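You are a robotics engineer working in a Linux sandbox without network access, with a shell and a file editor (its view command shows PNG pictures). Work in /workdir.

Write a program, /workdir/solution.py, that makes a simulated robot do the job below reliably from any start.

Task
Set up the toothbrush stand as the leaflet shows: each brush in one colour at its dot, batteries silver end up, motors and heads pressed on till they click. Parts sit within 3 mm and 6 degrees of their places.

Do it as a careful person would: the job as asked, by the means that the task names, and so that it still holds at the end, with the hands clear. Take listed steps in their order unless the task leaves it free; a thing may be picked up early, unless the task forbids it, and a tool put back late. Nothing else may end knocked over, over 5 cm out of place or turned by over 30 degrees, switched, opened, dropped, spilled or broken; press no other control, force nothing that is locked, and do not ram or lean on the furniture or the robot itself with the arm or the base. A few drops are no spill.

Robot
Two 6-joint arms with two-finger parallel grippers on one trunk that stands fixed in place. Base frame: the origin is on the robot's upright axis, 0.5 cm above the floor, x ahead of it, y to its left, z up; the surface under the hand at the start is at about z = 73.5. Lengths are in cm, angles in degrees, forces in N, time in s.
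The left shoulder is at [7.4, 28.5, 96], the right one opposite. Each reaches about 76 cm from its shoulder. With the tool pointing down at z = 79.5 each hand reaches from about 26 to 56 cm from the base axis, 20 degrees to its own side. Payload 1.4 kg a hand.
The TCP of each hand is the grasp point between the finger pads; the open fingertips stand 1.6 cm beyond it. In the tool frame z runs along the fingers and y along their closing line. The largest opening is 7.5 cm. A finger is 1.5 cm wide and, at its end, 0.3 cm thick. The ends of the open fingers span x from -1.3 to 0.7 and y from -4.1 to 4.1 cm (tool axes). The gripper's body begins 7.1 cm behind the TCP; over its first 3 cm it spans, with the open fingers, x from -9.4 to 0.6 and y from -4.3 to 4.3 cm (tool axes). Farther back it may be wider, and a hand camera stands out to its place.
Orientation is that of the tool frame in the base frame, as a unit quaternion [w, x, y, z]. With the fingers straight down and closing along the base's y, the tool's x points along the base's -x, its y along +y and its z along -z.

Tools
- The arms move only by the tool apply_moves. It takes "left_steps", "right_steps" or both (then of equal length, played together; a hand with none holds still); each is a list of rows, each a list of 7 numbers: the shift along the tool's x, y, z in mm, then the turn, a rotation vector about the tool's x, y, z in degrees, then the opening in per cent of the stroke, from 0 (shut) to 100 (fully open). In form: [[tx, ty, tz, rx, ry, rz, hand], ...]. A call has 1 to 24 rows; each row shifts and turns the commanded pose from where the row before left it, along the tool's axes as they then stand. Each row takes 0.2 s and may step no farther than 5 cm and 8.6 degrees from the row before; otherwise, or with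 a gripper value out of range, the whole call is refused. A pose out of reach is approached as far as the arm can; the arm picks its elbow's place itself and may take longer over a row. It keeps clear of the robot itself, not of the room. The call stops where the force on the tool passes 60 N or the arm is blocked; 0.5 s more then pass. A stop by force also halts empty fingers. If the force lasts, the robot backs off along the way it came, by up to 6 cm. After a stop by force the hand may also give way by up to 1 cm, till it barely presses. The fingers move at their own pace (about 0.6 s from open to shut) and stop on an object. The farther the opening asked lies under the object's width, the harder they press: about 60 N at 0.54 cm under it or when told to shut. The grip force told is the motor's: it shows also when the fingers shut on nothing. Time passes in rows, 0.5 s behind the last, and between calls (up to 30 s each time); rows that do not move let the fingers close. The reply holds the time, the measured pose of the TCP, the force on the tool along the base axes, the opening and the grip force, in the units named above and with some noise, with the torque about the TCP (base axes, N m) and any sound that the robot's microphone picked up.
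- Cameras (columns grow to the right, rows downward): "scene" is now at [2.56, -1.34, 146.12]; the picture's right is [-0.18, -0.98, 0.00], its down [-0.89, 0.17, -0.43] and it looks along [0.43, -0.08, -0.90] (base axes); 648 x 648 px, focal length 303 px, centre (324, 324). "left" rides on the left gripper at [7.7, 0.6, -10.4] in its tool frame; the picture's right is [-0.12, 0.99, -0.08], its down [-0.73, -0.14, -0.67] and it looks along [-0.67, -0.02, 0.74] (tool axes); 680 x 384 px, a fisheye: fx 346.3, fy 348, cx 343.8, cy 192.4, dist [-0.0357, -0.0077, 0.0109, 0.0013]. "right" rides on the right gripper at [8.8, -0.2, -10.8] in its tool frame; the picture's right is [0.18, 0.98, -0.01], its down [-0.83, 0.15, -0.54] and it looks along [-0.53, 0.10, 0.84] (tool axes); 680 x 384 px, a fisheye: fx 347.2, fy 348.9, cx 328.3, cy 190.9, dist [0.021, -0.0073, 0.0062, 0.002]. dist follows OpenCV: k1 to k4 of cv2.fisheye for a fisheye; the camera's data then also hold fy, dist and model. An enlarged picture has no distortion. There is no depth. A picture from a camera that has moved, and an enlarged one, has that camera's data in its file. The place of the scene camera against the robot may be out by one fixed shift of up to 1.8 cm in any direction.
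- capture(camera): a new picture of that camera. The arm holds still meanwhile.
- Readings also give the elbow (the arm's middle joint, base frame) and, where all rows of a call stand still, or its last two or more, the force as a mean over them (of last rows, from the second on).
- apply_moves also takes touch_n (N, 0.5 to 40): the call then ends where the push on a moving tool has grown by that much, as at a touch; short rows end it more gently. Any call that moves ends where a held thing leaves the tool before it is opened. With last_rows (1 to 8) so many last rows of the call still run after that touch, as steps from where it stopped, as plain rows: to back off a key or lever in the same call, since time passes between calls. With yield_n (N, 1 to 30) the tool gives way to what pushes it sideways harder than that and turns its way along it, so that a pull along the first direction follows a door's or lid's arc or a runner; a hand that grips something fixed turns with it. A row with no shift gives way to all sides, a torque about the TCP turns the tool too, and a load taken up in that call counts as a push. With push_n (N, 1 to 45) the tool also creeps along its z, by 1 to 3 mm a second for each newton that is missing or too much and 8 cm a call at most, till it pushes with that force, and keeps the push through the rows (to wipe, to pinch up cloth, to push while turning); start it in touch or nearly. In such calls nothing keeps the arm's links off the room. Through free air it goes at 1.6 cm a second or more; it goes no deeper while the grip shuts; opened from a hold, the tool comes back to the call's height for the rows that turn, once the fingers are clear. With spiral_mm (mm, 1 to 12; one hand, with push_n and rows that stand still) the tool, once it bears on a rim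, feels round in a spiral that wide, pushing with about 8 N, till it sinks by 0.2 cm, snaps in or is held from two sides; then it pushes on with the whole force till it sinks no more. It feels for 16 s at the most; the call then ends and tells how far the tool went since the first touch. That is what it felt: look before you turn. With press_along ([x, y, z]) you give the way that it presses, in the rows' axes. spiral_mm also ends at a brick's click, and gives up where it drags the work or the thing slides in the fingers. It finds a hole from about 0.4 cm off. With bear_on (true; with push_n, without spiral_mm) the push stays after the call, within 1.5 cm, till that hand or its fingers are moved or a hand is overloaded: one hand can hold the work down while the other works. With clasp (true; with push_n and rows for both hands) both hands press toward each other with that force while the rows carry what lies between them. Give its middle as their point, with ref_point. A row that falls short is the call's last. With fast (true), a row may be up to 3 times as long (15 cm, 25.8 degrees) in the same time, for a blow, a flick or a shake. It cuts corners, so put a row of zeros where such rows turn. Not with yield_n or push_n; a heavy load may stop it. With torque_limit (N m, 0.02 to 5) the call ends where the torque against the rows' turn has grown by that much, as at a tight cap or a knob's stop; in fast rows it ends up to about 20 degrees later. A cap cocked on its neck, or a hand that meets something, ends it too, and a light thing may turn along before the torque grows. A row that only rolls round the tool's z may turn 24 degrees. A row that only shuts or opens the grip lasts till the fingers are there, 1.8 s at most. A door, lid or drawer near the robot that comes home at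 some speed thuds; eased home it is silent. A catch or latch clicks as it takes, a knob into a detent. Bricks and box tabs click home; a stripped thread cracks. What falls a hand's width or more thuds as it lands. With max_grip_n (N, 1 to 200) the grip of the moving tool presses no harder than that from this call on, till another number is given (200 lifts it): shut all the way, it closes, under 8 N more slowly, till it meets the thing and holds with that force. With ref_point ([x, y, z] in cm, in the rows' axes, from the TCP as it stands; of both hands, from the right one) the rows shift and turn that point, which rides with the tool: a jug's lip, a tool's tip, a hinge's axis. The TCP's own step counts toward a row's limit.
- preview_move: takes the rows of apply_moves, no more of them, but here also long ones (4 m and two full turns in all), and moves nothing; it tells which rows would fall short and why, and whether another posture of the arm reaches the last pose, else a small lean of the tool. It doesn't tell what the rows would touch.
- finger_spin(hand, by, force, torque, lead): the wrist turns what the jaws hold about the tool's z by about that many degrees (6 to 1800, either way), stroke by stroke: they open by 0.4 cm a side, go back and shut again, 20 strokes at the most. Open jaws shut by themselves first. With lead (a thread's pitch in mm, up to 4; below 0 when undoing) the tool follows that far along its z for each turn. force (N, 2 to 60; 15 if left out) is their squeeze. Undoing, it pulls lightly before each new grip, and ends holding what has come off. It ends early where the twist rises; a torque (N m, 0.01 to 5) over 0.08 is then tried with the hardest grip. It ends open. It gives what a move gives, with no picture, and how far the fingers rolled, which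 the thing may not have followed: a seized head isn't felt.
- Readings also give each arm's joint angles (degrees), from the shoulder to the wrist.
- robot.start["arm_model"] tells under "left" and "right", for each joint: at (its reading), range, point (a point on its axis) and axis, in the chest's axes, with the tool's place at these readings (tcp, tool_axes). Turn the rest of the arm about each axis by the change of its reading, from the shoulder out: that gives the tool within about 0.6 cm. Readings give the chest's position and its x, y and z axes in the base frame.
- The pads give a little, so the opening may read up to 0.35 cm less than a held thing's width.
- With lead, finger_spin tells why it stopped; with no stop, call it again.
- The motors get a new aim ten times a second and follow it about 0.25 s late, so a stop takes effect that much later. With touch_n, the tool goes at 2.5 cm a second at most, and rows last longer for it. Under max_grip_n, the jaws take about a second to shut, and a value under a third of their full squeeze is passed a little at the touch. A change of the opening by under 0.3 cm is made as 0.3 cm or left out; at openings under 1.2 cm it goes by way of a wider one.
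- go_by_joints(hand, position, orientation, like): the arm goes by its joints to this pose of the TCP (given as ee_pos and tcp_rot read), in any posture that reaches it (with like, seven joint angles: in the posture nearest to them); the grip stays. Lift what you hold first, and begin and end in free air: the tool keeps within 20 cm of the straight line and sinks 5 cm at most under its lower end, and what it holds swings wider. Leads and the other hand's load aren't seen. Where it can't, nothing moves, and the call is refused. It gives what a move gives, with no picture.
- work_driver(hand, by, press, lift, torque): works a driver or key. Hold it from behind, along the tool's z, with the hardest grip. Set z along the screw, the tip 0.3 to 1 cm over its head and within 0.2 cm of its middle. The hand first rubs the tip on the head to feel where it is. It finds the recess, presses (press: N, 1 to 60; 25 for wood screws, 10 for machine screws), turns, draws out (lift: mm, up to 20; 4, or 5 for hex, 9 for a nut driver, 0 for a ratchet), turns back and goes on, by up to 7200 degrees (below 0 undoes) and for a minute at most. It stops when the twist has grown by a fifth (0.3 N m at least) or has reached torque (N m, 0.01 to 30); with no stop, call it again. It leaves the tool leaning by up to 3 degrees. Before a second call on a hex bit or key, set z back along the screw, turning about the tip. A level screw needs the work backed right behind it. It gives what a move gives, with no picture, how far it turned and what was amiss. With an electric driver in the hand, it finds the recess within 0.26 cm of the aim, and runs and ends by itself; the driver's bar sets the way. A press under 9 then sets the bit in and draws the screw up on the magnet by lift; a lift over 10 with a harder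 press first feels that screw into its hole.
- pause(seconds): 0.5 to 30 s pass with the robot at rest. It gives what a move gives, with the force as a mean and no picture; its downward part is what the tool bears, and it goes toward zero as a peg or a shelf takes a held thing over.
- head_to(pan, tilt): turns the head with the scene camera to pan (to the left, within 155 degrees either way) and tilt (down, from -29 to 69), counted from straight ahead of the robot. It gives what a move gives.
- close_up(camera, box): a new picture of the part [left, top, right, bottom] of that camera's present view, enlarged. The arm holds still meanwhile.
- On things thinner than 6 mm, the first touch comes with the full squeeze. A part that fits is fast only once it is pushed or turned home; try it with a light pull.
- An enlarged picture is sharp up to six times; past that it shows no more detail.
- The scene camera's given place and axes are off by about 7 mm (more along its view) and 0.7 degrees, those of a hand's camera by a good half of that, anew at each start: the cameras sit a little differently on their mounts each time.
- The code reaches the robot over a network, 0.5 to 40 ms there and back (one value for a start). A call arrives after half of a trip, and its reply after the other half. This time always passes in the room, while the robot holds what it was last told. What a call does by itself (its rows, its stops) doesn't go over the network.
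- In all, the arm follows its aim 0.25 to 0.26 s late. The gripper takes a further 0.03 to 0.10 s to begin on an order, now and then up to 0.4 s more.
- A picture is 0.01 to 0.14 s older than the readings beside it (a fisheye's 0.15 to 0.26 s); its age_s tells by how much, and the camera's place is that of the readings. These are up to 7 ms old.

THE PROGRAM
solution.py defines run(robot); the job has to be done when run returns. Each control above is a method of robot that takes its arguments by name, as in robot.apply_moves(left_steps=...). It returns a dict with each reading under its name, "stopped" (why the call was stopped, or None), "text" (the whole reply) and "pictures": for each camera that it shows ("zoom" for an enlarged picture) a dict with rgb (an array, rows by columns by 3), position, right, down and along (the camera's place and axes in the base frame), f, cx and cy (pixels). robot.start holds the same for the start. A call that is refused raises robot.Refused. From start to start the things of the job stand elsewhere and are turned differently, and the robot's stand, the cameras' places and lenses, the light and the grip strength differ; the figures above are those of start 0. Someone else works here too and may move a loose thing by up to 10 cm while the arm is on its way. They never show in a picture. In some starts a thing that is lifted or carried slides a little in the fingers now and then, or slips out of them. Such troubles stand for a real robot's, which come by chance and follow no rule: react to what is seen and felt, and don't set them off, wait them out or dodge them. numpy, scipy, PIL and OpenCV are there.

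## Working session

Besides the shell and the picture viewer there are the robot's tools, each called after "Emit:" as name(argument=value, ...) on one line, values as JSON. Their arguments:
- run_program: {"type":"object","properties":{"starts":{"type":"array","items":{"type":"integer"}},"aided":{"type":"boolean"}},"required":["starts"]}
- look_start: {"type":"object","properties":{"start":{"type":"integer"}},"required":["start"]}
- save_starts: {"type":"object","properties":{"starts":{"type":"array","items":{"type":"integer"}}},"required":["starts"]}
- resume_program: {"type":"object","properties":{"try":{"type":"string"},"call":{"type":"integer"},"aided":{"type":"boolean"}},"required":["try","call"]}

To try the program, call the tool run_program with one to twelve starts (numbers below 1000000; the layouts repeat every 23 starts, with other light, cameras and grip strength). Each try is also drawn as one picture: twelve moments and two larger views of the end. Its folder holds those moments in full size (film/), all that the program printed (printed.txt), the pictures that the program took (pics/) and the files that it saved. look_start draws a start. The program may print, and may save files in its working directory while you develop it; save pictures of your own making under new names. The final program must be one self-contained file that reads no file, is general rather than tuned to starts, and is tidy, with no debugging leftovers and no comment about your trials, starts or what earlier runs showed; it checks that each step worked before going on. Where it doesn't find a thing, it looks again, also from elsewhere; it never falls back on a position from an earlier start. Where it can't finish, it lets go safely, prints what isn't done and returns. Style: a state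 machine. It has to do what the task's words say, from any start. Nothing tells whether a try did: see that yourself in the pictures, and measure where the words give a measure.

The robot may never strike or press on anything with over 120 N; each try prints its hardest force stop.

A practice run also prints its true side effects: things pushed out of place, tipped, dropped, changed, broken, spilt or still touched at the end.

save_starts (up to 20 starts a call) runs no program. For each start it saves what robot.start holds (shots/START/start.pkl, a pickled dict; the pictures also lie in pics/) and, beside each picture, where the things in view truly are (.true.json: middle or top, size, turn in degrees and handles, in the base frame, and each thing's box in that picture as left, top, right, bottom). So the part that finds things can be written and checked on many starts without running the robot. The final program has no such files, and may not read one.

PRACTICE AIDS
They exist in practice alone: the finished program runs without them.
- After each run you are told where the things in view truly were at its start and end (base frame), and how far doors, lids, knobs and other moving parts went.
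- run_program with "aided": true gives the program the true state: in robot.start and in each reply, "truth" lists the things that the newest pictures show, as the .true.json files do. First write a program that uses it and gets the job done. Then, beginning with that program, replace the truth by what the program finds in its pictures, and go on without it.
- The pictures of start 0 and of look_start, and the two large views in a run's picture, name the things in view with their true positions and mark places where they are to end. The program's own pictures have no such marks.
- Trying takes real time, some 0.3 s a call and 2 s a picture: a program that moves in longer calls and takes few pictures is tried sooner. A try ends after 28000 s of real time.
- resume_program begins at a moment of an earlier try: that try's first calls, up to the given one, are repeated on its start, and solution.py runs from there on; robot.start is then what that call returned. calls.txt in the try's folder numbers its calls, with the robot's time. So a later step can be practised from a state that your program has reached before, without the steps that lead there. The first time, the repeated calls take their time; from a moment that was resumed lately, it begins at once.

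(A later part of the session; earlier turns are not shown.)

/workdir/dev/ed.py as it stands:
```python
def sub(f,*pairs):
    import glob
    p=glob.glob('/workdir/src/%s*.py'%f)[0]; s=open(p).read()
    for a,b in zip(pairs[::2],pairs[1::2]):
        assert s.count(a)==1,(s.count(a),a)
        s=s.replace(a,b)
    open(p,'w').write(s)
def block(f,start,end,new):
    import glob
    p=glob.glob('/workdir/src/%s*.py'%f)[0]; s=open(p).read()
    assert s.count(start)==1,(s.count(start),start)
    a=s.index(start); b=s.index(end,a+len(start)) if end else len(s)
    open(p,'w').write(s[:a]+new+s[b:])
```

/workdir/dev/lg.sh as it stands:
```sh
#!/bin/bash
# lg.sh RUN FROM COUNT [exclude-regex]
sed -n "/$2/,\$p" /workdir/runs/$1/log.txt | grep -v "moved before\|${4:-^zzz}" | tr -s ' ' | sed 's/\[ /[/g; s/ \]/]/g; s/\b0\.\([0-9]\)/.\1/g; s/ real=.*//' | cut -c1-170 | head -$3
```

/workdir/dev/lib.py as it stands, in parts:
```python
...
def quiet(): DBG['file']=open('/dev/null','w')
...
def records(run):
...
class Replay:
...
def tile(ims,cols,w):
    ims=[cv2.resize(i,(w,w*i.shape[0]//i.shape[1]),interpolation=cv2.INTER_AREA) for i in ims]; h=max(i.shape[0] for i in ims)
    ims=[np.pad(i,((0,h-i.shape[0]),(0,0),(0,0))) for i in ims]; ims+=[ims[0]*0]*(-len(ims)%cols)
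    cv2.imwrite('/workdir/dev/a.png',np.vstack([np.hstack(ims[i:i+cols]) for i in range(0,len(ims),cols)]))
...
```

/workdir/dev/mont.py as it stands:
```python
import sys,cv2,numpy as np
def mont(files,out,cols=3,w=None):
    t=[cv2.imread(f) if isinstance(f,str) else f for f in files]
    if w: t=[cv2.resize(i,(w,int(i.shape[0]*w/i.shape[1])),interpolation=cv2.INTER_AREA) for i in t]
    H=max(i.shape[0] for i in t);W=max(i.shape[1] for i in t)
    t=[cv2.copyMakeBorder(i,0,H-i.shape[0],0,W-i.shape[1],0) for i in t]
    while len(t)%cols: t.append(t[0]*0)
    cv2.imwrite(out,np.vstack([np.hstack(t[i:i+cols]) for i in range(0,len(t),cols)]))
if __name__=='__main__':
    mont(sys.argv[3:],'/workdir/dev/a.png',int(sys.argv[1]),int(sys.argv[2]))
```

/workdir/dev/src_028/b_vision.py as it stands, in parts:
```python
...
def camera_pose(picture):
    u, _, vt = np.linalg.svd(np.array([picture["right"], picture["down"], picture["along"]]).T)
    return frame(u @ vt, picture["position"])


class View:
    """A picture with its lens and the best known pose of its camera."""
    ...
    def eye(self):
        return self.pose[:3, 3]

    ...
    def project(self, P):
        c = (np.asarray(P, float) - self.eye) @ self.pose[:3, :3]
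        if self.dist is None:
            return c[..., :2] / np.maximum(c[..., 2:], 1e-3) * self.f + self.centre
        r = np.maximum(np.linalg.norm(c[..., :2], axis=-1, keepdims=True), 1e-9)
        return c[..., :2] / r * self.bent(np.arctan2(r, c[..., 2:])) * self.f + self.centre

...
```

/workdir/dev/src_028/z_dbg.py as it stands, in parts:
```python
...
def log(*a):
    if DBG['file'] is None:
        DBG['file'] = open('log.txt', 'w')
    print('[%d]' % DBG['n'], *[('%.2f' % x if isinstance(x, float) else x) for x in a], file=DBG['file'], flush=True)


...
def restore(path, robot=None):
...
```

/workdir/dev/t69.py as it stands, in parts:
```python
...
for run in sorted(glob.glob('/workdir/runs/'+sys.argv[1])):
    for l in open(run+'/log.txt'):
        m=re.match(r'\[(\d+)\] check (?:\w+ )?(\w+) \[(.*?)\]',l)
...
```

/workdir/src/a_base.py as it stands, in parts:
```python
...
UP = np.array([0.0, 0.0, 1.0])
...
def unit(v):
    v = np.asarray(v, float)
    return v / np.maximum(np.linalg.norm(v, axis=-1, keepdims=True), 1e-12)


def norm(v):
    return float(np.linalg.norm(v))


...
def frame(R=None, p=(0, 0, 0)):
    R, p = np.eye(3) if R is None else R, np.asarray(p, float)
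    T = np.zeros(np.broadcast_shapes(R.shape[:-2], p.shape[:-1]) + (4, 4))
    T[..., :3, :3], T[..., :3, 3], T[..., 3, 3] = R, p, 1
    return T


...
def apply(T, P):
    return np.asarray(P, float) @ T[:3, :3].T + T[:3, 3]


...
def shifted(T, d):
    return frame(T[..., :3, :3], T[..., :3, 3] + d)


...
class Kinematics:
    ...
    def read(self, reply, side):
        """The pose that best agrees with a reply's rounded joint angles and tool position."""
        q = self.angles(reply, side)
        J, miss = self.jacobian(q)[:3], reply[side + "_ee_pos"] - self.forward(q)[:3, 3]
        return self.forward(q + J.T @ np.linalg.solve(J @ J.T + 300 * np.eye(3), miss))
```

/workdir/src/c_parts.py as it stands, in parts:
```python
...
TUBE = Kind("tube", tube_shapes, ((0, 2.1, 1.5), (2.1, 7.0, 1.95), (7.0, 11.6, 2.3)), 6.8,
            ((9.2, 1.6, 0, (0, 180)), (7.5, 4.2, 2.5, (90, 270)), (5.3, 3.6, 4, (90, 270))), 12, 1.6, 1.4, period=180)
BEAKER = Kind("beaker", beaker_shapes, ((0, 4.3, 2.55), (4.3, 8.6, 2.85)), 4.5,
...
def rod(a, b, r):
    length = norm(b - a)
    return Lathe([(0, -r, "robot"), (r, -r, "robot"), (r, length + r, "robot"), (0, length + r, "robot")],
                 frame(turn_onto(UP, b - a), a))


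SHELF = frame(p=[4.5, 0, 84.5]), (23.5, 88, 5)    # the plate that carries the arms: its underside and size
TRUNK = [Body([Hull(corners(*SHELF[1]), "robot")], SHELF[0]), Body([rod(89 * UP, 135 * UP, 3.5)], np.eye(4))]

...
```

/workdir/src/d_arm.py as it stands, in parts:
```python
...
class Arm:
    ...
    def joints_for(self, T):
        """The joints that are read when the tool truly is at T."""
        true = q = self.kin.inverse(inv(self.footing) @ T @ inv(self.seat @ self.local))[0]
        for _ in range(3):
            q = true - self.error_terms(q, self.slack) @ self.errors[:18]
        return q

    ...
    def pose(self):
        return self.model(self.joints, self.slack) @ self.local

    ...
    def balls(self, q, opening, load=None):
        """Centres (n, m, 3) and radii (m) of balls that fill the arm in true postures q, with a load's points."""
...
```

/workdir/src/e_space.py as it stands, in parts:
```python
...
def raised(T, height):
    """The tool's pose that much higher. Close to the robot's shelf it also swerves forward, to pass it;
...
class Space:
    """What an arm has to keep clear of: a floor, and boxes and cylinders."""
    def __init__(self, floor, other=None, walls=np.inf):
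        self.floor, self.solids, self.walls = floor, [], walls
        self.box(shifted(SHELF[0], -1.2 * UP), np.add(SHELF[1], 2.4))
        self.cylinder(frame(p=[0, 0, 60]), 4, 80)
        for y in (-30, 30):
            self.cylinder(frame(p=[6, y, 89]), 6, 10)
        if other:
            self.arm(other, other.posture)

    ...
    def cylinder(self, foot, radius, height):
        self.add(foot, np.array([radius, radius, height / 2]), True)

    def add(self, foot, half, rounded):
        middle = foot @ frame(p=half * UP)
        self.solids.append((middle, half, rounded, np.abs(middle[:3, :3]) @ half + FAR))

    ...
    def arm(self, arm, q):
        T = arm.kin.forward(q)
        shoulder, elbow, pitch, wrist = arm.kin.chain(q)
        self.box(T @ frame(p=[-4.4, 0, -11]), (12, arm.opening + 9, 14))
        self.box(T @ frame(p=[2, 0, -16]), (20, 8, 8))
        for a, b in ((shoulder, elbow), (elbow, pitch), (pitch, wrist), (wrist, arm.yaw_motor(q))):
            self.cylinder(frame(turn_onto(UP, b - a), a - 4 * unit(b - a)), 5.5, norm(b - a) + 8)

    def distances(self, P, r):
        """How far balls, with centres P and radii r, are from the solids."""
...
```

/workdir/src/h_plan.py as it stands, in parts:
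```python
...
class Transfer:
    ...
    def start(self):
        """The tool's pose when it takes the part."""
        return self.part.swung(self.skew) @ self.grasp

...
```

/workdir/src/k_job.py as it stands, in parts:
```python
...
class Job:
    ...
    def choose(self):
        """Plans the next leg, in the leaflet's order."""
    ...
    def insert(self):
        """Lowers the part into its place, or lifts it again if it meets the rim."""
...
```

View /workdir/runs/031_start322/film.png

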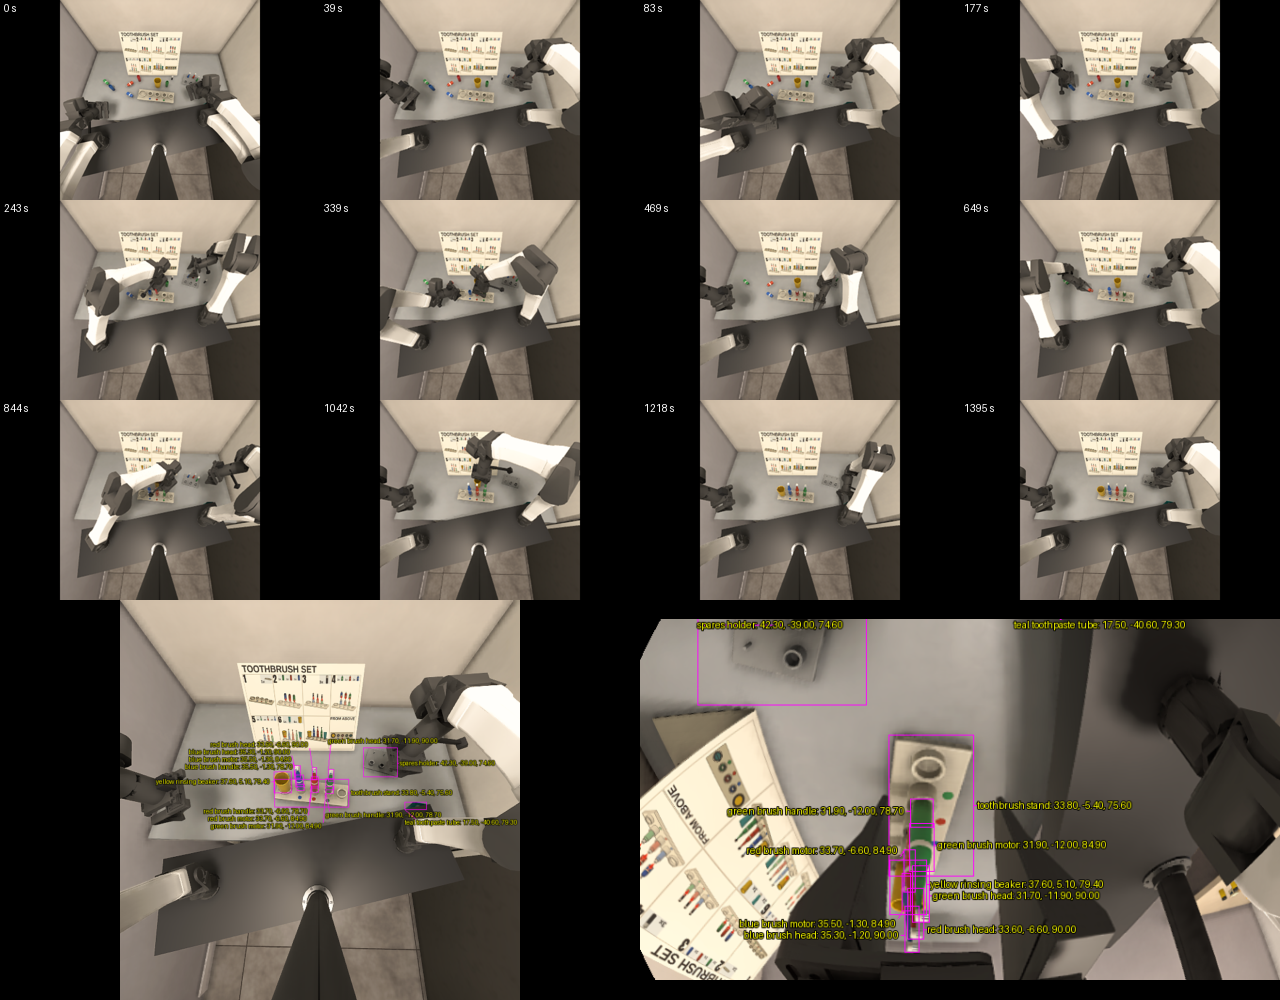

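```bash
cd /workdir && cat > dev/t80.py <<'E'
exec(open('/workdir/dev/lib.py').read())
quiet()
ims=[]
def box(im,v,x0,x1,y,z0,z1,col):
    C=np.array(list(itertools.product((x0,x1),(-y,y),(z0,z1))))
    for a,b in itertools.combinations(C,2):
        if (a!=b).sum()==1:
            P=np.linspace(a,b,int(norm(a-b)/1.5)+3); P=P[(unit(P-v.eye)@v.pose[:3,2])>0.3]
            if len(P):
                for u in v.project(P): cv2.circle(im,tuple(int(x) for x in u),1,col,-1)
for spec in sys.argv[1:]:
    run,ns=spec.split(':'); run=glob.glob('/workdir/runs/'+run)[0]; R=Replay(run); L={e['n']:e for e in R.L}
    job=restore(run+'/job.pkl')
    vs=sorted(job.views,key=lambda v:-(unit(np.array([16,v.eye[1]*.5,82])-v.eye)@v.pose[:3,2]))[:2]
    p=R.start['pictures']['scene']; vs.append(View(p,camera_pose(p)))
    print(R.start['chest position'],job.arms[0].kin.base)
    for v in vs:
        im=np.clip(255*(v.rgb[:,:,::-1]/255)**.6,0,255).astype(np.uint8).copy(); box(im,v,-7.25,16.24,43.3,79.3,85.4,(0,255,0)); box(im,v,-7.25,16.25,44,84.5,89.5,(0,0,255)); ims.append(im[-384:])
tile(ims,3,620)
E
python3 dev/t80.py 031_start322: 031_start28: 031_start58:
```

```text
[-0.01, 0.01, 95.99] [ 5.99 30.01 95.99]
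[0.01, 0.01, 96.0] [ 6.01 30.01 96.  ]
[0.01, 0.0, 96.02] [ 6.01 30.   96.02]
```

View /workdir/dev/a.png

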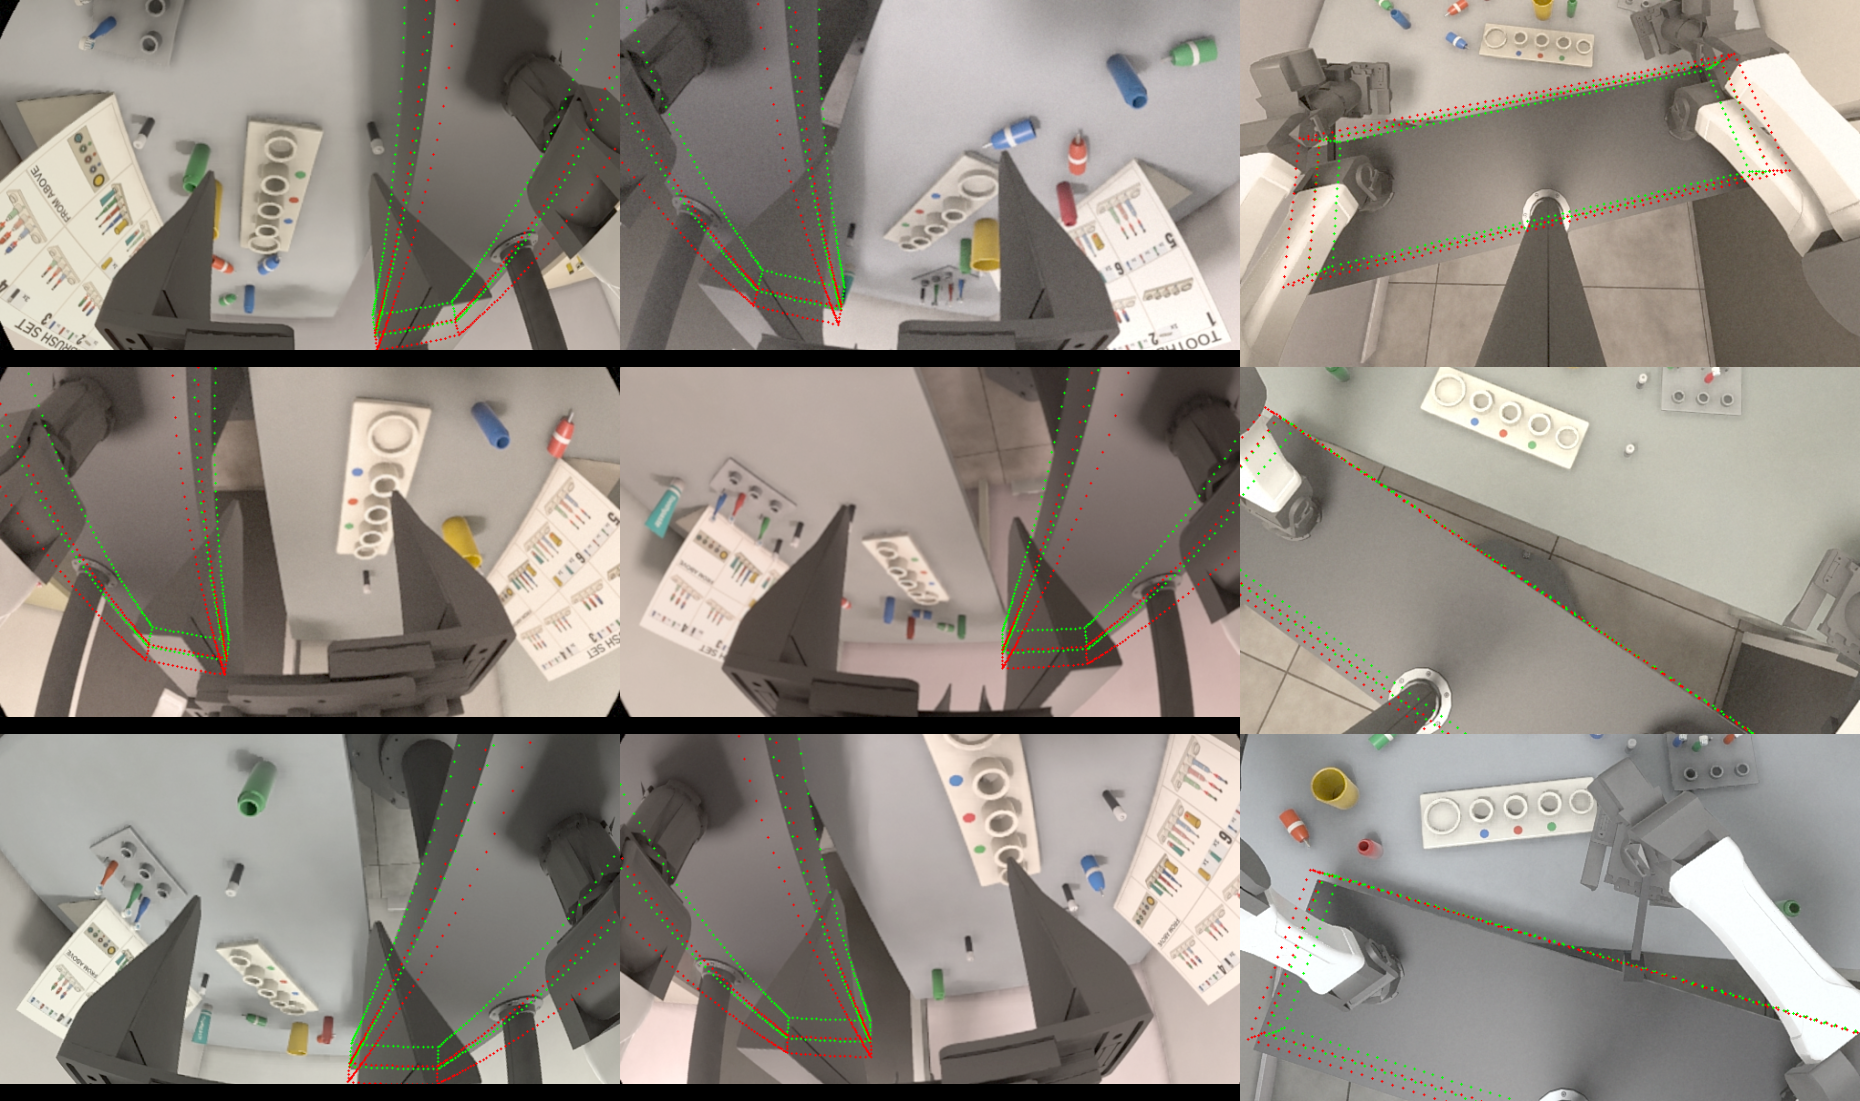

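```bash
cd /workdir && cat > dev/p18.py <<'E'
import sys; sys.path.insert(0,'/workdir/dev')
from ed import *
sub('c_','frame(p=[4.5, 0, 84.5]), (23.5, 88, 5) ','frame(p=[2, 0, 79.5]), (28, 86, 5.7) ','rod(89 * UP','rod(85 * UP','(5.3, 3.6, 4, (90, 270))','(3.4, 3.25, 4, None)')
sub('e_','self.cylinder(frame(p=[6, y, 89]), 6, 10)','self.cylinder(frame(p=[6, y, 85]), 6, 14)')
E
python3 dev/p18.py
cat > dev/t81.py <<'E'
exec(open('/workdir/dev/lib.py').read())
for spec in sys.argv[1:]:
    run,n=spec.split(':'); job=restore(glob.glob('/workdir/runs/'+run)[0]+'/ck/ck_%s.pkl'%n)
    t=time.time(); job.choose(); leg=job.leg; arm=leg.arm
    sp=Space(0); sp.solids=[]; sp.box(frame(p=[2,0,79.05]),(29,87.1,6.6))
    for h in (0,1.5,3,5,7):
        q=arm.joints_for(raised(leg.start,h)); c,r=arm.balls(q[None],leg.span+1.5); print('%.2f'%sp.distances(c[0],r).min(),end=' ')
    print(leg.start[:3,3],leg.start[:3,2],apply(leg.grasp,leg.pinch),time.time()-t)
E
python3 dev/t81.py 031_start322:790 031_start391:846 031_start391:287 031_start161:298 031_start322:318
```

```text
[0] leg beaker right cost 0.44 g 10.00 0.30 skew 0.00 3 [37.45  5.08 75.11]
3.50 3.50 3.50 3.50 3.50 [43.27 -9.39 81.27] [ 0.06  0.16 -0.98] [0.   0.   7.54] 0.667609691619873
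[0] leg beaker right cost 0.49 g 10.00 0.30 skew 0.00 3 [37.44  5.03 75.22]
3.50 3.50 3.50 3.50 3.50 [43.27 -9.45 81.38] [ 0.06  0.16 -0.98] [0.   0.   7.54] 0.6517045497894287
[0] leg battery right cost 5.07 g -35.00 1.10 skew 0.00 0 [35.32 -1.3  79.88]
1.26 1.72 3.08 3.50 3.50 [ 18.74 -17.24  78.77] [-0.56  0.1  -0.82] [0.   0.   4.16] 0.320981502532959
[0] leg battery right cost 6.71 g -5.00 1.10 skew 0.00 0 [37.01 -2.22 79.95]
1.09 1.98 3.36 3.50 3.50 [ 18.24 -17.01  78.87] [-0.09 -0.   -1.  ] [0.   0.   4.16] 0.3307337760925293
[0] leg battery right cost 4.50 g -35.00 1.10 skew 0.00 0 [35.34 -1.25 79.77]
1.45 1.86 3.22 3.50 3.50 [ 18.79 -17.2   78.65] [-0.57  0.1  -0.82] [0.   0.   4.16] 0.3159611225128174
```

```bash
cd /workdir && cat dev/t70.py; python3 dev/t81.py 031_start322:854 031_start391:911; python3 dev/t70.py 031_start322 854 tube
```

```text
exec(open('/workdir/dev/lib.py').read())
quiet()
job=restore(glob.glob('/workdir/runs/'+sys.argv[1])[0]+'/ck/ck_%s.pkl'%sys.argv[2]); w=job.world
part=[p for p in w.parts if sys.argv[3] in str(p) and p.state!='home'][0]
print(part,part.state,part.middle,bearing(part.pose[:3,0])/DEG,part.upright,w.walls,w.daring)
pl=Planner(w,part,job.arms,job.leg); g=pl.first
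for arm in job.arms:
    t=pl.takes[arm]; print(arm.side,np.isfinite(t).sum(),t.min())
    T=part.pose@g.tool; q,room=arm.kin.inverse(T); high,ra=arm.kin.inverse(raised(T,HOVER))
    ok=np.flatnonzero((np.minimum(room,ra+2*DEG)>3*DEG)&(np.abs(T[:,2,1])<.4)&(np.abs(q[:,0])<125*DEG)&(T[:,2,2]<.1))
    print(' reach ok',len(ok),(room>3*DEG).sum())
    if len(ok):
        sp=pl.spaces[arm]; s=np.array([sp.clearances(arm,q[i][None],g.width[i]+1)[0][0] for i in ok]); h=np.array([sp.clearances(arm,high[i][None],g.width[i]+2)[0][0] for i in ok])
        for j in np.argsort(-np.minimum(s,h))[:6]:
            i=ok[j]; print('  ',round(s[j],2),round(h[j],2),g.width[i].round(1),g.pinch[i],q[i]/DEG,T[i,:3,0],T[i,:3,2])
[0] leg tube right cost 24.14 g -50.00 1.10 skew 0.00 None [ 24.   -24.    73.52]
1.07 0.89 2.25 3.50 3.50 [ 17.71 -40.78  77.93] [-0.76  0.02 -0.65] [0.   0.   3.37] 9.371599197387695
[0] leg tube right cost 23.89 g -50.00 1.10 skew 0.00 None [ 24.   -24.    73.63]
1.09 0.89 2.25 3.50 3.50 [ 17.77 -40.77  77.88] [-0.76  0.02 -0.65] [0.   0.   3.37] 9.437620162963867
tube loose [ 16.93 -40.75  79.52] 78.40425137593283 True [65.64 53.63 44.71 34.62 73.84 67.49 56.83 42.71] 0
left 0 inf
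 reach ok 174 236
   -3.29 -1.48 3.2 [-0.1  0.   1.1] [-72.17  91.96  44.56 -46.53  39.43   0.2 ] [ 0. -0. -1.] [-0.37 -0.93  0.  ]
   -3.31 -3.19 3.2 [-0.1  0.   1.1] [-72.45  88.18  46.7  -38.45  38.95   4.26] [ 0.04  0.08 -1.  ] [-0.37 -0.93 -0.09]
   -3.44 -1.39 3.2 [-0.3  0.   0.7] [-72.42  93.6   41.43 -45.05  39.17   0.2 ] [ 0. -0. -1.] [-0.37 -0.93  0.  ]
   -3.45 -3.06 3.2 [-0.3  0.   0.7] [-72.69  89.74  43.87 -37.2   38.71   4.22] [ 0.04  0.08 -1.  ] [-0.37 -0.93 -0.09]
   -3.59 -3.03 3.2 [-0.4  0.   0.3] [-72.93  91.24  40.92 -35.78  38.47   4.19] [ 0.04  0.08 -1.  ] [-0.37 -0.93 -0.09]
   -3.81 -1.4 3.2 [-0.4  0.   0.3] [-72.67  95.18  38.21 -43.4   38.92   0.2 ] [ 0. -0. -1.] [-0.37 -0.93  0.  ]
right 1 14.74558098109314
 reach ok 1985 2302
   0.11 3.19 3.2 [-0.1  0.   1.1] [-22.37  51.78 112.98  63.13  15.77 -13.7 ] [-0.65  0.02  0.76] [-0.76  0.02 -0.65]
   0.05 0.42 3.2 [-0.1  0.   1.1] [  6.74  80.38 107.87  74.99  41.48  -4.29] [-0.06 -0.06  1.  ] [-0.66 -0.75 -0.09]
   0.0 3.18 3.2 [-0.1  0.   1.1] [-22.91  46.9  117.13  58.73  14.9  -15.42] [-0.71  0.02  0.7 ] [-0.7   0.02 -0.71]
   -0.03 0.95 3.2 [-0.1  0.   1.1] [  1.22  75.98 106.71  74.71  36.55  -7.4 ] [-0.14 -0.11  0.98] [-0.77 -0.61 -0.18]
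   -0.1 1.19 3.2 [-0.1  0.   1.1] [ -4.56  67.08 109.5   69.8   30.78 -12.43] [-0.3  -0.16  0.94] [-0.83 -0.45 -0.34]
   -0.11 3.17 3.2 [-0.1  0.   1.1] [-23.57  42.   121.3   54.38  13.92 -17.18] [-0.77  0.02  0.64] [-0.64  0.02 -0.77]
```

```bash
cd /workdir && cat > dev/p19.py <<'E'
import sys; sys.path.insert(0,'/workdir/dev')
from ed import *
sub('e_','self.box(shifted(SHELF[0], -1.2 * UP), np.add(SHELF[1], 2.4))','self.box(shifted(SHELF[0], -0.7 * UP), np.add(SHELF[1], 1.4))')
E
python3 dev/p19.py; python3 dev/t81.py 031_start322:854 031_start391:287 031_start161:298; dev/lg.sh 031_start74 '^\[780\] leg' 130 'creep\|stand \(left\|right\)\|poise \|dipped' | cut -c1-140 | grep -v beaker | head -75
```

```text
[0] leg tube right cost 14.06 g -40.00 1.10 skew 0.00 4 [ 30.04 -17.13  75.11]
0.96 0.85 2.19 3.50 3.50 [ 17.57 -40.77  78.05] [-0.64  0.02 -0.77] [0.   0.   3.37] 0.4902834892272949
[0] leg battery right cost 3.67 g -30.00 1.10 skew 0.00 0 [35.32 -1.3  79.88]
1.20 1.70 3.07 3.50 3.50 [ 18.66 -17.22  78.81] [-0.49  0.09 -0.87] [0.   0.   4.16] 0.44620656967163086
[0] leg battery right cost 5.11 g -30.00 0.70 skew 0.00 0 [37.01 -2.22 79.95]
0.78 0.88 2.19 3.50 3.50 [ 18.32 -17.04  78.52] [-0.47  0.16 -0.87] [0.   0.   4.16] 0.4590272903442383
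[780] leg tube right cost 7.36 g 70.00 1.10 skew .00 4 [39.34 4.7 76.15]
[780] == APPROACH tube t=1119
[785] loose tube .93 1.00 [.04 .69 .29 .25 -.18 9.24]
[785] == GRASP tube t=1129
[790] loose tube .85 .99 [-.17 -.25 -.07 .11 -.03 -11.32]
[790] grasp miss [-.03 -.16 -.25] gap 7.09
[793] closed 3.46 3.89 10.40
[794] == CARRY tube t=1142
[801] watch 2 1.00 .83 32.00
[803] held tube [.64 .63 .48] [-.01 -.34 .04 2.63 -1.14 -2.48]
[803] == ALIGN tube t=1154
[814] held tube [.63 .69] [.04 .01 -.07 -.36 .68 -.26]
[814] poised [-.1 -.16] 1.48 tilt [-.92 -1.14]
[821] held tube [.71 .7] [-.05 .03 .06 .46 -.51 -.01]
[821] poised [-.06 0.] 1.52 tilt [-1.45 -1.36]
[821] == INSERT tube t=1176
[824] held tube [.58 .67] [-.03 -.03 .12 1.18 -1.34 .46]
[824] seen at [-0. -.03 -.6] True
[825] sunk [.08 .02 -.05] tilt [-.38 -.32] [-1.93 .51 3.64]
[825] == RELEASE tube t=1184
[828] == CHECK tube t=1189
[830] check tube [.98] [.01 .02 -.02 .09 .12 -13.71] False
[830] TROUBLE the tube isn't home yet
[830] == RECOVER tube t=1189
[833] == CHOOSE tube t=1194
[833] leg tube left cost 1.14 g .00 .30 skew .00 4 [39.35 4.72 76.13]
[833] == APPROACH tube t=1194
[833] tight route 2 2 [3.45 .9] [17, 11]
[838] == GRASP tube t=1204
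[842] base [-.04 .05 .13] 220 241
[842] grasp miss [-.03 .04 .17] gap 4.68
[845] closed 1.12 1.48 13.10
[845] == TURN tube t=1214
[846] base [.07 -.05 .05] 153 245
[846] held tube [.85] [-.1 -.12 .38 .7 -.11 .31]
[846] spin -13.64
[848] base [.04 -.01 .01] 80 100
[848] held tube [.79 .78] [.21 -.13 .03 .68 1.07 -.15]
[848] spin -.37
[848] == RELEASE tube t=1218
[851] == CHECK tube t=1224
[852] check tube [.79 .79] [.03 .01 .35 -2.54 -2.02 5.09] False
[852] TROUBLE the tube isn't home yet
[852] == RECOVER tube t=1224
[855] == CHOOSE tube t=1229
[864] grasp miss [.42 -.65 -.02] gap 7.50
[867] grasp miss [-.03 -.04 .08] gap 7.50
[869] closed 5.26 5.27 22.00
[874] tight route 2 2 [.46 3.45] [12, 17]
[877] watch 2 1.00 .16 42.00
[886] poised [-.04 .14] .50 tilt [-1.28 -.44]
[891] poised [.08 -.05] .48 tilt [-1.35 .05]
[894] poised [.07 -.06] .48 tilt [-1.62 .28]
[897] poised [-.02 -.05] .47 tilt [-1.41 .22]
[900] seen at [-.08 -.03 -.76] True
[901] sunk [-.03 -.16 -.1] tilt [.39 .24] [2.15 .21 10.19]
[906] leg tube right cost 2.40 g 45.00 .30 skew .00 4 [39.37 4.71 76.5]
[906] == APPROACH tube t=1290
[912] == GRASP tube t=1303
[917] base [.01 -.01 0.] 167 324
[917] grasp miss [.08 -.04 .11] gap 4.68
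[920] closed 1.10 1.48 8.80
[920] == TURN tube t=1317
[921] base [.08 -.21 .15] 164 326
[921] held tube [.64 .75] [-.08 .13 .51 .87 -2.97 2.]
[921] spin 3.15
[923] base [-.09 .22 .08] 255 350
[923] held tube [.75 .81] [.23 .11 .1 1.36 .36 1.96]
[923] spin -2.64
[925] base [.02 .15 -.14] 242 353
[925] held tube [.86] [-.06 .01 .11 .8 -.1 1.07]
[925] spin -1.63
[925] == RELEASE tube t=1324
[928] == CHECK tube t=1330
[929] check tube [.88 .84] [.04 .01 -.06 .39 -.13 -1.44] False
```

```bash
cd /workdir && cat src/i_track.py; cat dev/t66.py; python3 dev/t66.py 031_start74 815 951 tube | cut -c1-120 | awk 'NR%3==0' | head -50
```

```text
# ------------------------------------------------ following parts close up

def trust(view, point):
    """The information that a view gives on a point. Along the line of sight there is only the apparent size to go by."""
    line = point - view.eye
    return np.linalg.inv(view.error ** 2 * np.eye(3) + 0.02 ** 2 * np.outer(line, line))


def best_fit(views, part, others, poses, information, reach, keep=2, prior=None):
    """Fits the part from the most likely of some poses, and leaves it at the best fit. Returns its share of edges."""
    def promise(view):
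        k = max(1, round(0.35 * reach / view.pixel_size(part.middle)))
        return best_shift([Outline(view, part, others, 2.0 * k, 0.8 * k)], k, k)[1]

    scores, fits = [], []
    for part.pose in poses:
        scores.append(sum(map(promise, views)) if len(poses) > keep else 0)
    for i in np.argsort(scores)[-keep:]:
        part.pose = poses[i]
        fit = Fit().loosen(part, information(part), prior)
        for view in map(copy.copy, views):
            fit.loosen(view, block_diag(trust(view, part.middle), 1e9 * np.eye(3))).watch([view], [part], others)
        fits.append((fit.solve(narrowing(views[0], part.middle, reach)).share(part), part.pose))
    share, part.pose = max(fits, key=lambda found: found[0])
    return share


def aimed(view, part, others, reach, level):
    """The part's pose, shifted by up to reach (cm) so that its outline falls on edges of the picture."""
    pixels = reach / view.pixel_size(part.middle)
    k = math.ceil(pixels / 24)
    shift = best_shift([Outline(view, part, others, 4 + k, 0.8 * k)], pixels, k)[0]
    return slid(part, view.eye, view.rays(view.project(part.middle) + shift), level)


def track_loose(view, part, others, reach=2.4):
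    """Fits a part that rests on the table to a view, within reach (cm) of where it was. Tells whether it is there."""
    def patch():
        return Patch(view, part.colour, part.point(part.kind.patch * UP), 2.1 * part.kind.length)

    def fitted(pose, doubt):
        part.pose = pose
        poses = [pose, aimed(view, part, others, reach, 10 * reach ** 2)]
        patch().lay(part, round(5 * reach))
        share = best_fit([view], part, others, [*poses, part.pose], lambda p: resting(p, 0.5, 0.25), 0.35, 3)
        if part.kind.period and reach > 1:
            turns = frame(about(2, np.arange(0, part.kind.period, 10) * DEG - part.kind.period * DEG / 2))
            share = best_fit([view], part, others, part.pose @ turns, lambda p: resting(p, 0.5, 0.25), 0.3, 6)
        return share - doubt, part.pose

    before, end_for_end = part.pose, part.swung(math.pi, part.kind.patch)
    fits = [fitted(before, 0)]
    if fits[0][0] < 0.88 and reach > 1 and not part.upright:
        fits.append(fitted(end_for_end, 0.1))
        log('ends', fits[0][0], fits[1][0] + 0.1)  #DBG
    share, found = max(fits, key=lambda fit: fit[0])
    part.pose = found
    overlap = patch().lay(part, 2)
    part.pose = found  #DBG
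    log('loose', part, overlap, share, difference(part.pose, before) / np.repeat([1, DEG], 3)); show([view], [part], others)  #DBG
    part.pose = found if share > (0.45 if overlap > 0.3 else 0.72) else before
    return part.pose is found


def pivoting(part, point, information):
    """The leeway of a part's pose, given that of its point."""
    A = np.eye(6)
    A[:3, 3:] = np.cross(np.eye(3), point - part.pose[:3, 3]).T
    return A.T @ information @ A


def track_held(views, pinch, others):
    """Finds how the part sits in the fingers of the hand that took the first view. Tells whether it is there."""
    arm, tool = views[0].arm, views[0].tool
    part, point, expected = arm.held, apply(tool, pinch), tool @ arm.hold

    def give(p):
        return pivoting(p, point, leeway([0.25, 0.1, 0.25], [1.5, 3, 1], tool[:3, :3]))

    def slipped(rolls, pitches, slides):
        return [tool @ frame(about(1, b * DEG) @ about(0, a * DEG), pinch) @ frame(p=d * arm.hold[:3, 2] - pinch) @ arm.hold
                for a, b, d in itertools.product(rolls, pitches, slides)]

    found = [(best_fit(views, part, others, [expected], give, 0.3), part.pose)]
    if found[0][0] < 0.82:
        poses = slipped((-3.5, 0, 3.5), range(-6, 7, 3), (-0.45, 0, 0.45))
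        found.append((best_fit(views, part, others, poses, give, 0.3, 3, expected) - 0.03, part.pose))
    if max(share for share, _ in found) < 0.65:
        poses = slipped((0,), range(-36, 37, 6), np.arange(-2.4, 2.5, 0.4))
        found.append((best_fit(views, part, others, poses, give, 0.5, 6) - 0.15, part.pose))
    share, pose = max(found, key=lambda f: f[0])
    log('held', part, np.array([f[0] for f in found]), difference(inv(tool) @ pose, arm.hold) / np.repeat([1, DEG], 3))  #DBG
    if share > 0.4:
        arm.hold = inv(tool) @ pose
    part.pose = tool @ arm.hold
    show(views, [part], others)  #DBG
    return share > 0.4


def track_placed(views, part, home, others):
    """Finds a part at its place, where it may stand high, turned or askew. Returns its share of edges."""
    kind, lifts = part.kind, np.arange(0, part.kind.entry + 0.3, 0.3)
    poses = [shifted(home, h * UP) for h in lifts]
    poses += [home @ frame(about(2, a * DEG)) for a in range(-kind.period // 2, kind.period // 2, 15)]
    found = [(best_fit(views, part, others, [home], lambda p: leeway([0.08, 0.08, 0.3], [2, 2, 8]), 0.3), part.pose)]
    if found[0][0] < 0.9:
        found.append((best_fit(views, part, others, poses, lambda p: leeway([0.08, 0.08, 0.3], [2, 2, 8]), 0.3, 3) - 0.04, part.pose))
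    if max(share for share, _ in found) < 0.6:
        poses = [nudged(home, np.r_[h * UP, a * DEG * heading(b * DEG)])
                 for h in lifts[1::2] for a in (7, 14, 21, 28) for b in range(0, 360, 24)]
        found.append((best_fit(views, part, others, poses, lambda p: leeway(0.4, [5, 5, 15]), 0.6, 6) - 0.12, part.pose))
    share, part.pose = max(found, key=lambda f: f[0])
    log('check', part, np.array([f[0] for f in found]), difference(part.pose, home) / np.repeat([1, DEG], 3), part.clicked)  #DBG
    show(views, [part], others)  #DBG
    return share


def track_stand(view, stand, mounted, others, reach):
    """Sets the pose of a hand's view by the stand and the parts on it, searching wider than reach (cm) if need be.
    Returns their share of edges, or 0 if it didn't work."""
    given, bodies, pixel = view.pose, [stand, *mounted], view.pixel_size(view.focus)
    found = [(0.4, given)]
    tries = [(reach, 0, 0), (reach + 1.2, 0, 0.04), (reach + 2.2, 0, 0.08)] + [(2.4, 1, 0.12), (2.4, -1, 0.12)] * (reach >= 1)
    for reach, sockets, doubt in tries:
        view.pose, pixels = shifted(given, sockets * stand.pitch), reach / pixel
        fit = Fit().loosen(view, leeway(0.4 * reach, 1.0 * reach)).watch([view], bodies, others)
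        if reach > 0.4:
            aim_view(view, bodies, others, pixels, math.ceil(pixels / 10))
        good, count = sum(fit.solve(narrowing(view, view.focus, min(reach, 0.45))).support.values())
        log('stand', view.arm.side, good, count, difference(view.pose, given) / np.repeat([1, DEG], 3), 'wide' * bool(doubt))  #DBG
        found.append((good / max(count, 100) - doubt, view.pose))
        if found[-1][0] > (0.68 if len(tries) > 3 else 0.6) or count < 40:
            break
    share, view.pose = max(found, key=lambda f: f[0])
    return 0 if view.pose is given else share


def track_base(view, base, others):
    """Shifts a view so that it shows one part on the stand just where it is; the parts have some play there."""
    given = view.pose
    fit = Fit().loosen(view, leeway(0.1, 0.002)).watch([view], [base], [b for b in others if b is not base])
    good, count = fit.solve(narrowing(view, view.focus, 0.2, 3)).support[id(base)]
    log('base', view.eye - given[:3, 3], good, count)  #DBG
    if good < max(70, 0.6 * count):
        view.pose, view.error = given, 0.2
exec(open('/workdir/dev/lib.py').read())
run,a,b,pat=sys.argv[1],int(sys.argv[2]),int(sys.argv[3]),sys.argv[4]
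for e in records(glob.glob('/workdir/runs/'+run)[0]):
    if a<=e['n']<=b and e['r']:
        s='left' if 'left_steps' in e['k'] else 'right'
        r=e['r']
        print(e['n'],e['name'][:5],r.get(s+'_ee_pos'),r.get(s+'_opening'),r.get(s+'_wrist_force'),' | '.join('%s %s y%s t%s'%(t['name'].replace(' brush',''),t['centre'],t['yaw'],t['tilt']) for t in e['r'].get('truth') or [] if re.search(pat,t['name']) and 'centre' in t))
817 apply [39.04, 4.24, 85.76] 3.37 [0.1, 0.6, -1.6] teal toothpaste tube [39.7, 4.4, 84.4] y-94.0 t2
820 close None None None teal toothpaste tube [39.7, 4.5, 84.4] y-93.0 t2
823 close None None None teal toothpaste tube [39.4, 4.1, 82.3] y-93.0 t1
826 apply [38.97, 3.97, 82.98] 3.37 [-1.6, 0.8, -0.7] teal toothpaste tube [39.6, 4.1, 81.6] y-92.0 t1
829 close None None None teal toothpaste tube [39.5, 4.2, 81.6] y-92.0 t0
832 apply [39.27, 3.37, 93.34] 5.47 [-1.3, -0.2, -3.1] teal toothpaste tube [39.5, 4.2, 81.6] y-92.0 t0
835 go_by [25.09, -32.58, 96.94] 5.47 [2.3, 1.9, 1.1] teal toothpaste tube [39.5, 4.2, 81.6] y-92.0 t0
838 close None None None teal toothpaste tube [39.5, 4.2, 81.6] y-92.0 t0
841 apply [39.19, 3.11, 85.24] 4.67 [-3.6, 3.9, -0.1] teal toothpaste tube [39.5, 4.2, 81.6] y-92.0 t0
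844 apply [39.27, 3.0, 85.28] 2.08 [-1.5, 1.5, -1.1] teal toothpaste tube [39.5, 4.2, 81.6] y-92.0 t0
847 apply [39.08, 3.22, 85.37] 1.12 [-5.5, 5.7, -0.7] teal toothpaste tube [39.3, 4.2, 81.8] y-81.0 t1
850 apply [39.05, 3.09, 85.44] 4.72 [1.8, -2.2, 1.3] teal toothpaste tube [39.4, 4.2, 81.6] y-80.0 t0
853 apply [39.2, 3.31, 91.04] 4.72 [0.7, -0.1, -2.2] teal toothpaste tube [39.4, 4.2, 81.6] y-80.0 t0
856 apply [53.43, 11.08, 88.6] 7.5 [-2.0, 0.3, 1.7] teal toothpaste tube [39.4, 4.2, 81.6] y-80.0 t0
859 apply [54.05, 10.78, 83.08] 7.5 [0.6, -1.3, 1.8] teal toothpaste tube [39.4, 4.2, 81.6] y-80.0 t0
862 apply [54.22, 10.89, 82.93] 7.5 [-2.6, 1.0, 1.7] teal toothpaste tube [39.4, 4.2, 81.6] y-80.0 t0
865 apply [53.69, 11.05, 82.47] 7.5 [-2.6, 1.7, -0.6] teal toothpaste tube [39.4, 4.2, 81.6] y-80.0 t0
868 apply [53.4, 11.14, 82.45] 6.0 [4.7, -1.0, -0.4] teal toothpaste tube [39.4, 4.2, 81.6] y-80.0 t0
871 apply [41.62, 23.79, 88.87] 5.25 [5.5, 0.3, -0.5] teal toothpaste tube [39.4, 4.2, 81.6] y-80.0 t0
874 close None None None teal toothpaste tube [39.4, 4.2, 81.6] y-80.0 t0
877 close None None None teal toothpaste tube [39.4, 4.2, 81.6] y-80.0 t0
880 apply [35.46, 24.8, 85.44] 5.25 [0.5, -0.2, 0.9] teal toothpaste tube [39.4, 4.2, 81.6] y-80.0 t0
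883 apply [35.37, 25.01, 85.47] 5.25 [-0.8, 0.2, -1.3] teal toothpaste tube [39.4, 4.2, 81.6] y-80.0 t0
886 close None None None teal toothpaste tube [39.4, 4.2, 81.6] y-80.0 t0
889 apply [35.45, 24.87, 85.51] 5.25 [0.2, -0.1, -0.5] teal toothpaste tube [39.4, 4.2, 81.6] y-80.0 t0
892 apply [35.41, 24.88, 85.52] 5.25 [1.5, -0.4, -1.7] teal toothpaste tube [39.4, 4.2, 81.6] y-80.0 t0
895 apply [35.35, 24.93, 85.5] 5.25 [0.1, -0.6, -0.6] teal toothpaste tube [39.4, 4.2, 81.6] y-80.0 t0
898 apply [35.07, 24.91, 84.22] 5.25 [-2.8, 1.0, 0.3] teal toothpaste tube [39.4, 4.2, 81.6] y-80.0 t0
901 apply [35.13, 24.81, 83.75] 5.25 [2.5, 0.4, 9.8] teal toothpaste tube [39.4, 4.2, 81.6] y-80.0 t0
904 apply [35.47, 24.93, 90.18] 7.45 [-0.5, -0.9, -3.7] teal toothpaste tube [39.4, 4.2, 81.6] y-80.0 t0
907 apply [27.27, 31.31, 97.81] 7.45 [2.5, -0.6, 2.4] teal toothpaste tube [39.4, 4.2, 81.6] y-80.0 t0
910 apply [39.38, 3.89, 92.16] 4.77 [0.9, 0.8, 2.7] teal toothpaste tube [39.4, 4.2, 81.6] y-80.0 t0
913 apply [39.4, 4.52, 85.71] 4.77 [0.9, -0.4, 2.9] teal toothpaste tube [39.4, 4.2, 81.6] y-80.0 t0
916 apply [39.52, 4.19, 84.91] 4.77 [-3.2, -1.5, 1.9] teal toothpaste tube [39.4, 4.2, 81.6] y-80.0 t0
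919 apply [39.7, 4.27, 84.99] 1.97 [-1.3, -0.8, 0.1] teal toothpaste tube [39.4, 4.2, 81.6] y-80.0 t0
922 apply [39.78, 4.51, 84.99] 1.1 [5.1, 3.0, 0.8] teal toothpaste tube [39.5, 4.3, 81.6] y-84.0 t0
925 close None None None teal toothpaste tube [39.5, 4.2, 81.6] y-81.0 t0
928 apply [40.03, 4.08, 90.47] 4.7 [0.1, 0.9, -3.2] teal toothpaste tube [39.5, 4.2, 81.6] y-81.0 t0
931 go_by [25.46, -32.49, 96.91] 4.7 [2.4, 0.7, 1.0] teal toothpaste tube [39.5, 4.2, 81.6] y-81.0 t0
934 close None None None teal toothpaste tube [39.5, 4.2, 81.6] y-81.0 t0
937 close None None None teal toothpaste tube [39.5, 4.2, 81.6] y-81.0 t0
940 close None None None teal toothpaste tube [39.5, 4.2, 81.6] y-81.0 t0
943 close None None None teal toothpaste tube [39.5, 4.2, 81.6] y-81.0 t0
946 close None None None teal toothpaste tube [39.5, 4.2, 81.6] y-81.0 t0
949 go_by [27.92, -3.88, 94.05] 4.7 [0.8, -1.0, 2.9] teal toothpaste tube [39.5, 4.2, 81.6] y-81.0 t0
```

```bash
cd /workdir && cat > dev/t82.py <<'E'
exec(open('/workdir/dev/lib.py').read())
quiet()
for kind in ('tube','head'):
  for run in sorted(sum((glob.glob('/workdir/runs/'+a) for a in sys.argv[1:]),[])):
    L={e['n']:e for e in records(run) if e['r'] and e['r'].get('truth')}; out=[]
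    for m in re.finditer(r'^\[(\d+)\] check ((?:\w+ )?%s) \[(.*?)\] \[(.*?)\]'%kind,open(run+'/log.txt').read(),re.M):
        n=int(m[1]); d=np.array(m[4].split(),float); name=m[2].replace(' head',' brush head')
        def tr(name):
            for k in range(n,n-6,-1):
                for t in L.get(k,{'r':{'truth':[]}})['r']['truth']:
                    if t['name'].endswith(name) and 'centre' in t: return t
        a,b=tr(name),tr('stand')
        if a and b:
            p=180 if kind=='tube' else 360; true=(a['yaw']-b['yaw']+p/2)%p-p/2; out.append('%d:%+.0f(%+.1f)'%(n,true,d[5]-true))
    print(kind,run[-12:],' '.join(out))
E
python3 dev/t82.py '029*' '031*'
```

```text
tube /029_start29 742:+5(-1.1) 769:+1(+1.7) 818:+1(+1.4)
tube /029_start31 850:-2(+2.1) 910:-2(-0.8)
tube /029_start32 818:+1(-1.3) 899:+1(+0.5)
tube /029_start35 1044:+1(-1.1) 1099:+1(+0.6)
tube /029_start43 819:-1(+1.1) 883:-1(-1.9)
tube /029_start47 791:-3(+0.3) 865:-3(-1.5) 889:+1(-0.3) 904:+1(+1.8)
tube /029_start51 783:+0(-0.4) 856:+0(+1.4) 892:+0(+1.6)
tube /029_start69 
tube 031_start161 809:-4(-0.2) 831:+0(+3.5) 904:-3(+0.2) 920:-3(+1.1)
tube /031_start28 926:+3(+0.5) 999:+3(-0.2)
tube 031_start322 
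tube 031_start391 
tube /031_start54 877:+1(+2.2) 1035:+2(-0.6)
tube /031_start58 935:+1(-2.0) 1011:+1(+1.3)
tube /031_start66 1078:-1(+3.6) 1134:-1(-0.4)
tube /031_start74 830:-12(-1.7) 852:+0(+5.1) 929:-2(+0.6) 945:-2(+1.6)
head /029_start29 596:-1(+0.4) 651:-1(+0.5) 700:+0(+0.5) 812:-1(+0.4) 814:-1(+0.3) 816:+0(+0.9)
head /029_start31 672:+1(-0.5) 725:-1(+0.7) 800:-1(+0.9) 904:+1(+0.5) 906:-1(+0.4) 908:-1(+0.4)
head /029_start32 650:+0(-0.1) 701:+0(-0.3) 754:+0(-0.0) 893:+0(-0.5) 895:+0(+1.3) 897:+0(+2.2)
head /029_start35 800:+0(+0.8) 880:+0(+0.7) 945:-1(+0.2) 1093:+0(+0.3) 1095:+0(+1.0) 1097:-1(+0.2)
head /029_start43 646:+1(-0.4) 696:+1(+0.5) 750:+2(-0.4) 877:+1(-0.8) 879:+1(+0.1) 881:+1(+1.1)
head /029_start47 631:-1(+0.9) 691:+0(+0.6) 737:+0(+1.0) 859:-1(+1.1) 861:+0(+1.2) 863:+0(+0.0) 898:-1(+0.6) 900:+0(+0.5) 902:+0(+0.8)
head /029_start51 631:+0(+1.1) 684:+0(+0.6) 739:+0(+0.8) 850:+0(+0.5) 852:-9(+0.4) 854:+0(+0.3) 863:-9(+0.1) 878:-2(+0.3) 886:+0(+0.6) 888:-2(-0.3) 890:+0(+0.1)
head /029_start69 608:+2(-0.8) 661:+0(-0.6) 708:+0(-0.3)
head 031_start161 637:+0(+0.1) 699:-2(+1.1) 757:-1(+0.5) 914:+0(+0.2) 916:-2(+1.5) 918:-1(-0.5)
head /031_start28 754:-1(+0.9) 814:+0(+0.6) 870:-1(+0.6) 993:-1(+0.2) 995:+0(+1.0) 997:-1(+2.0)
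head 031_start322 666:+1(-1.6) 737:+0(-0.7) 790:+0(-1.2)
head 031_start391 706:+0(-0.1) 767:-1(-0.6) 846:+1(-0.8)
head /031_start54 714:+0(+0.3) 776:+0(+0.8) 833:-1(+0.3) 1029:+0(+1.6) 1031:+0(-1.5) 1033:+0(+0.2)
head /031_start58 705:+1(+0.4) 784:+0(+0.7) 857:+0(-0.2) 1005:+1(+0.9) 1007:+0(+0.4) 1009:+0(+0.7)
head /031_start66 902:+0(+0.1) 955:+0(+0.6) 1006:+1(-0.1) 1128:+0(+0.2) 1130:+0(+0.9) 1132:+1(+1.6)
head /031_start74 644:-1(+0.9) 724:-1(+0.5) 780:-1(-0.0) 939:-1(+0.0) 941:-1(+0.1) 943:-1(+0.0)
```

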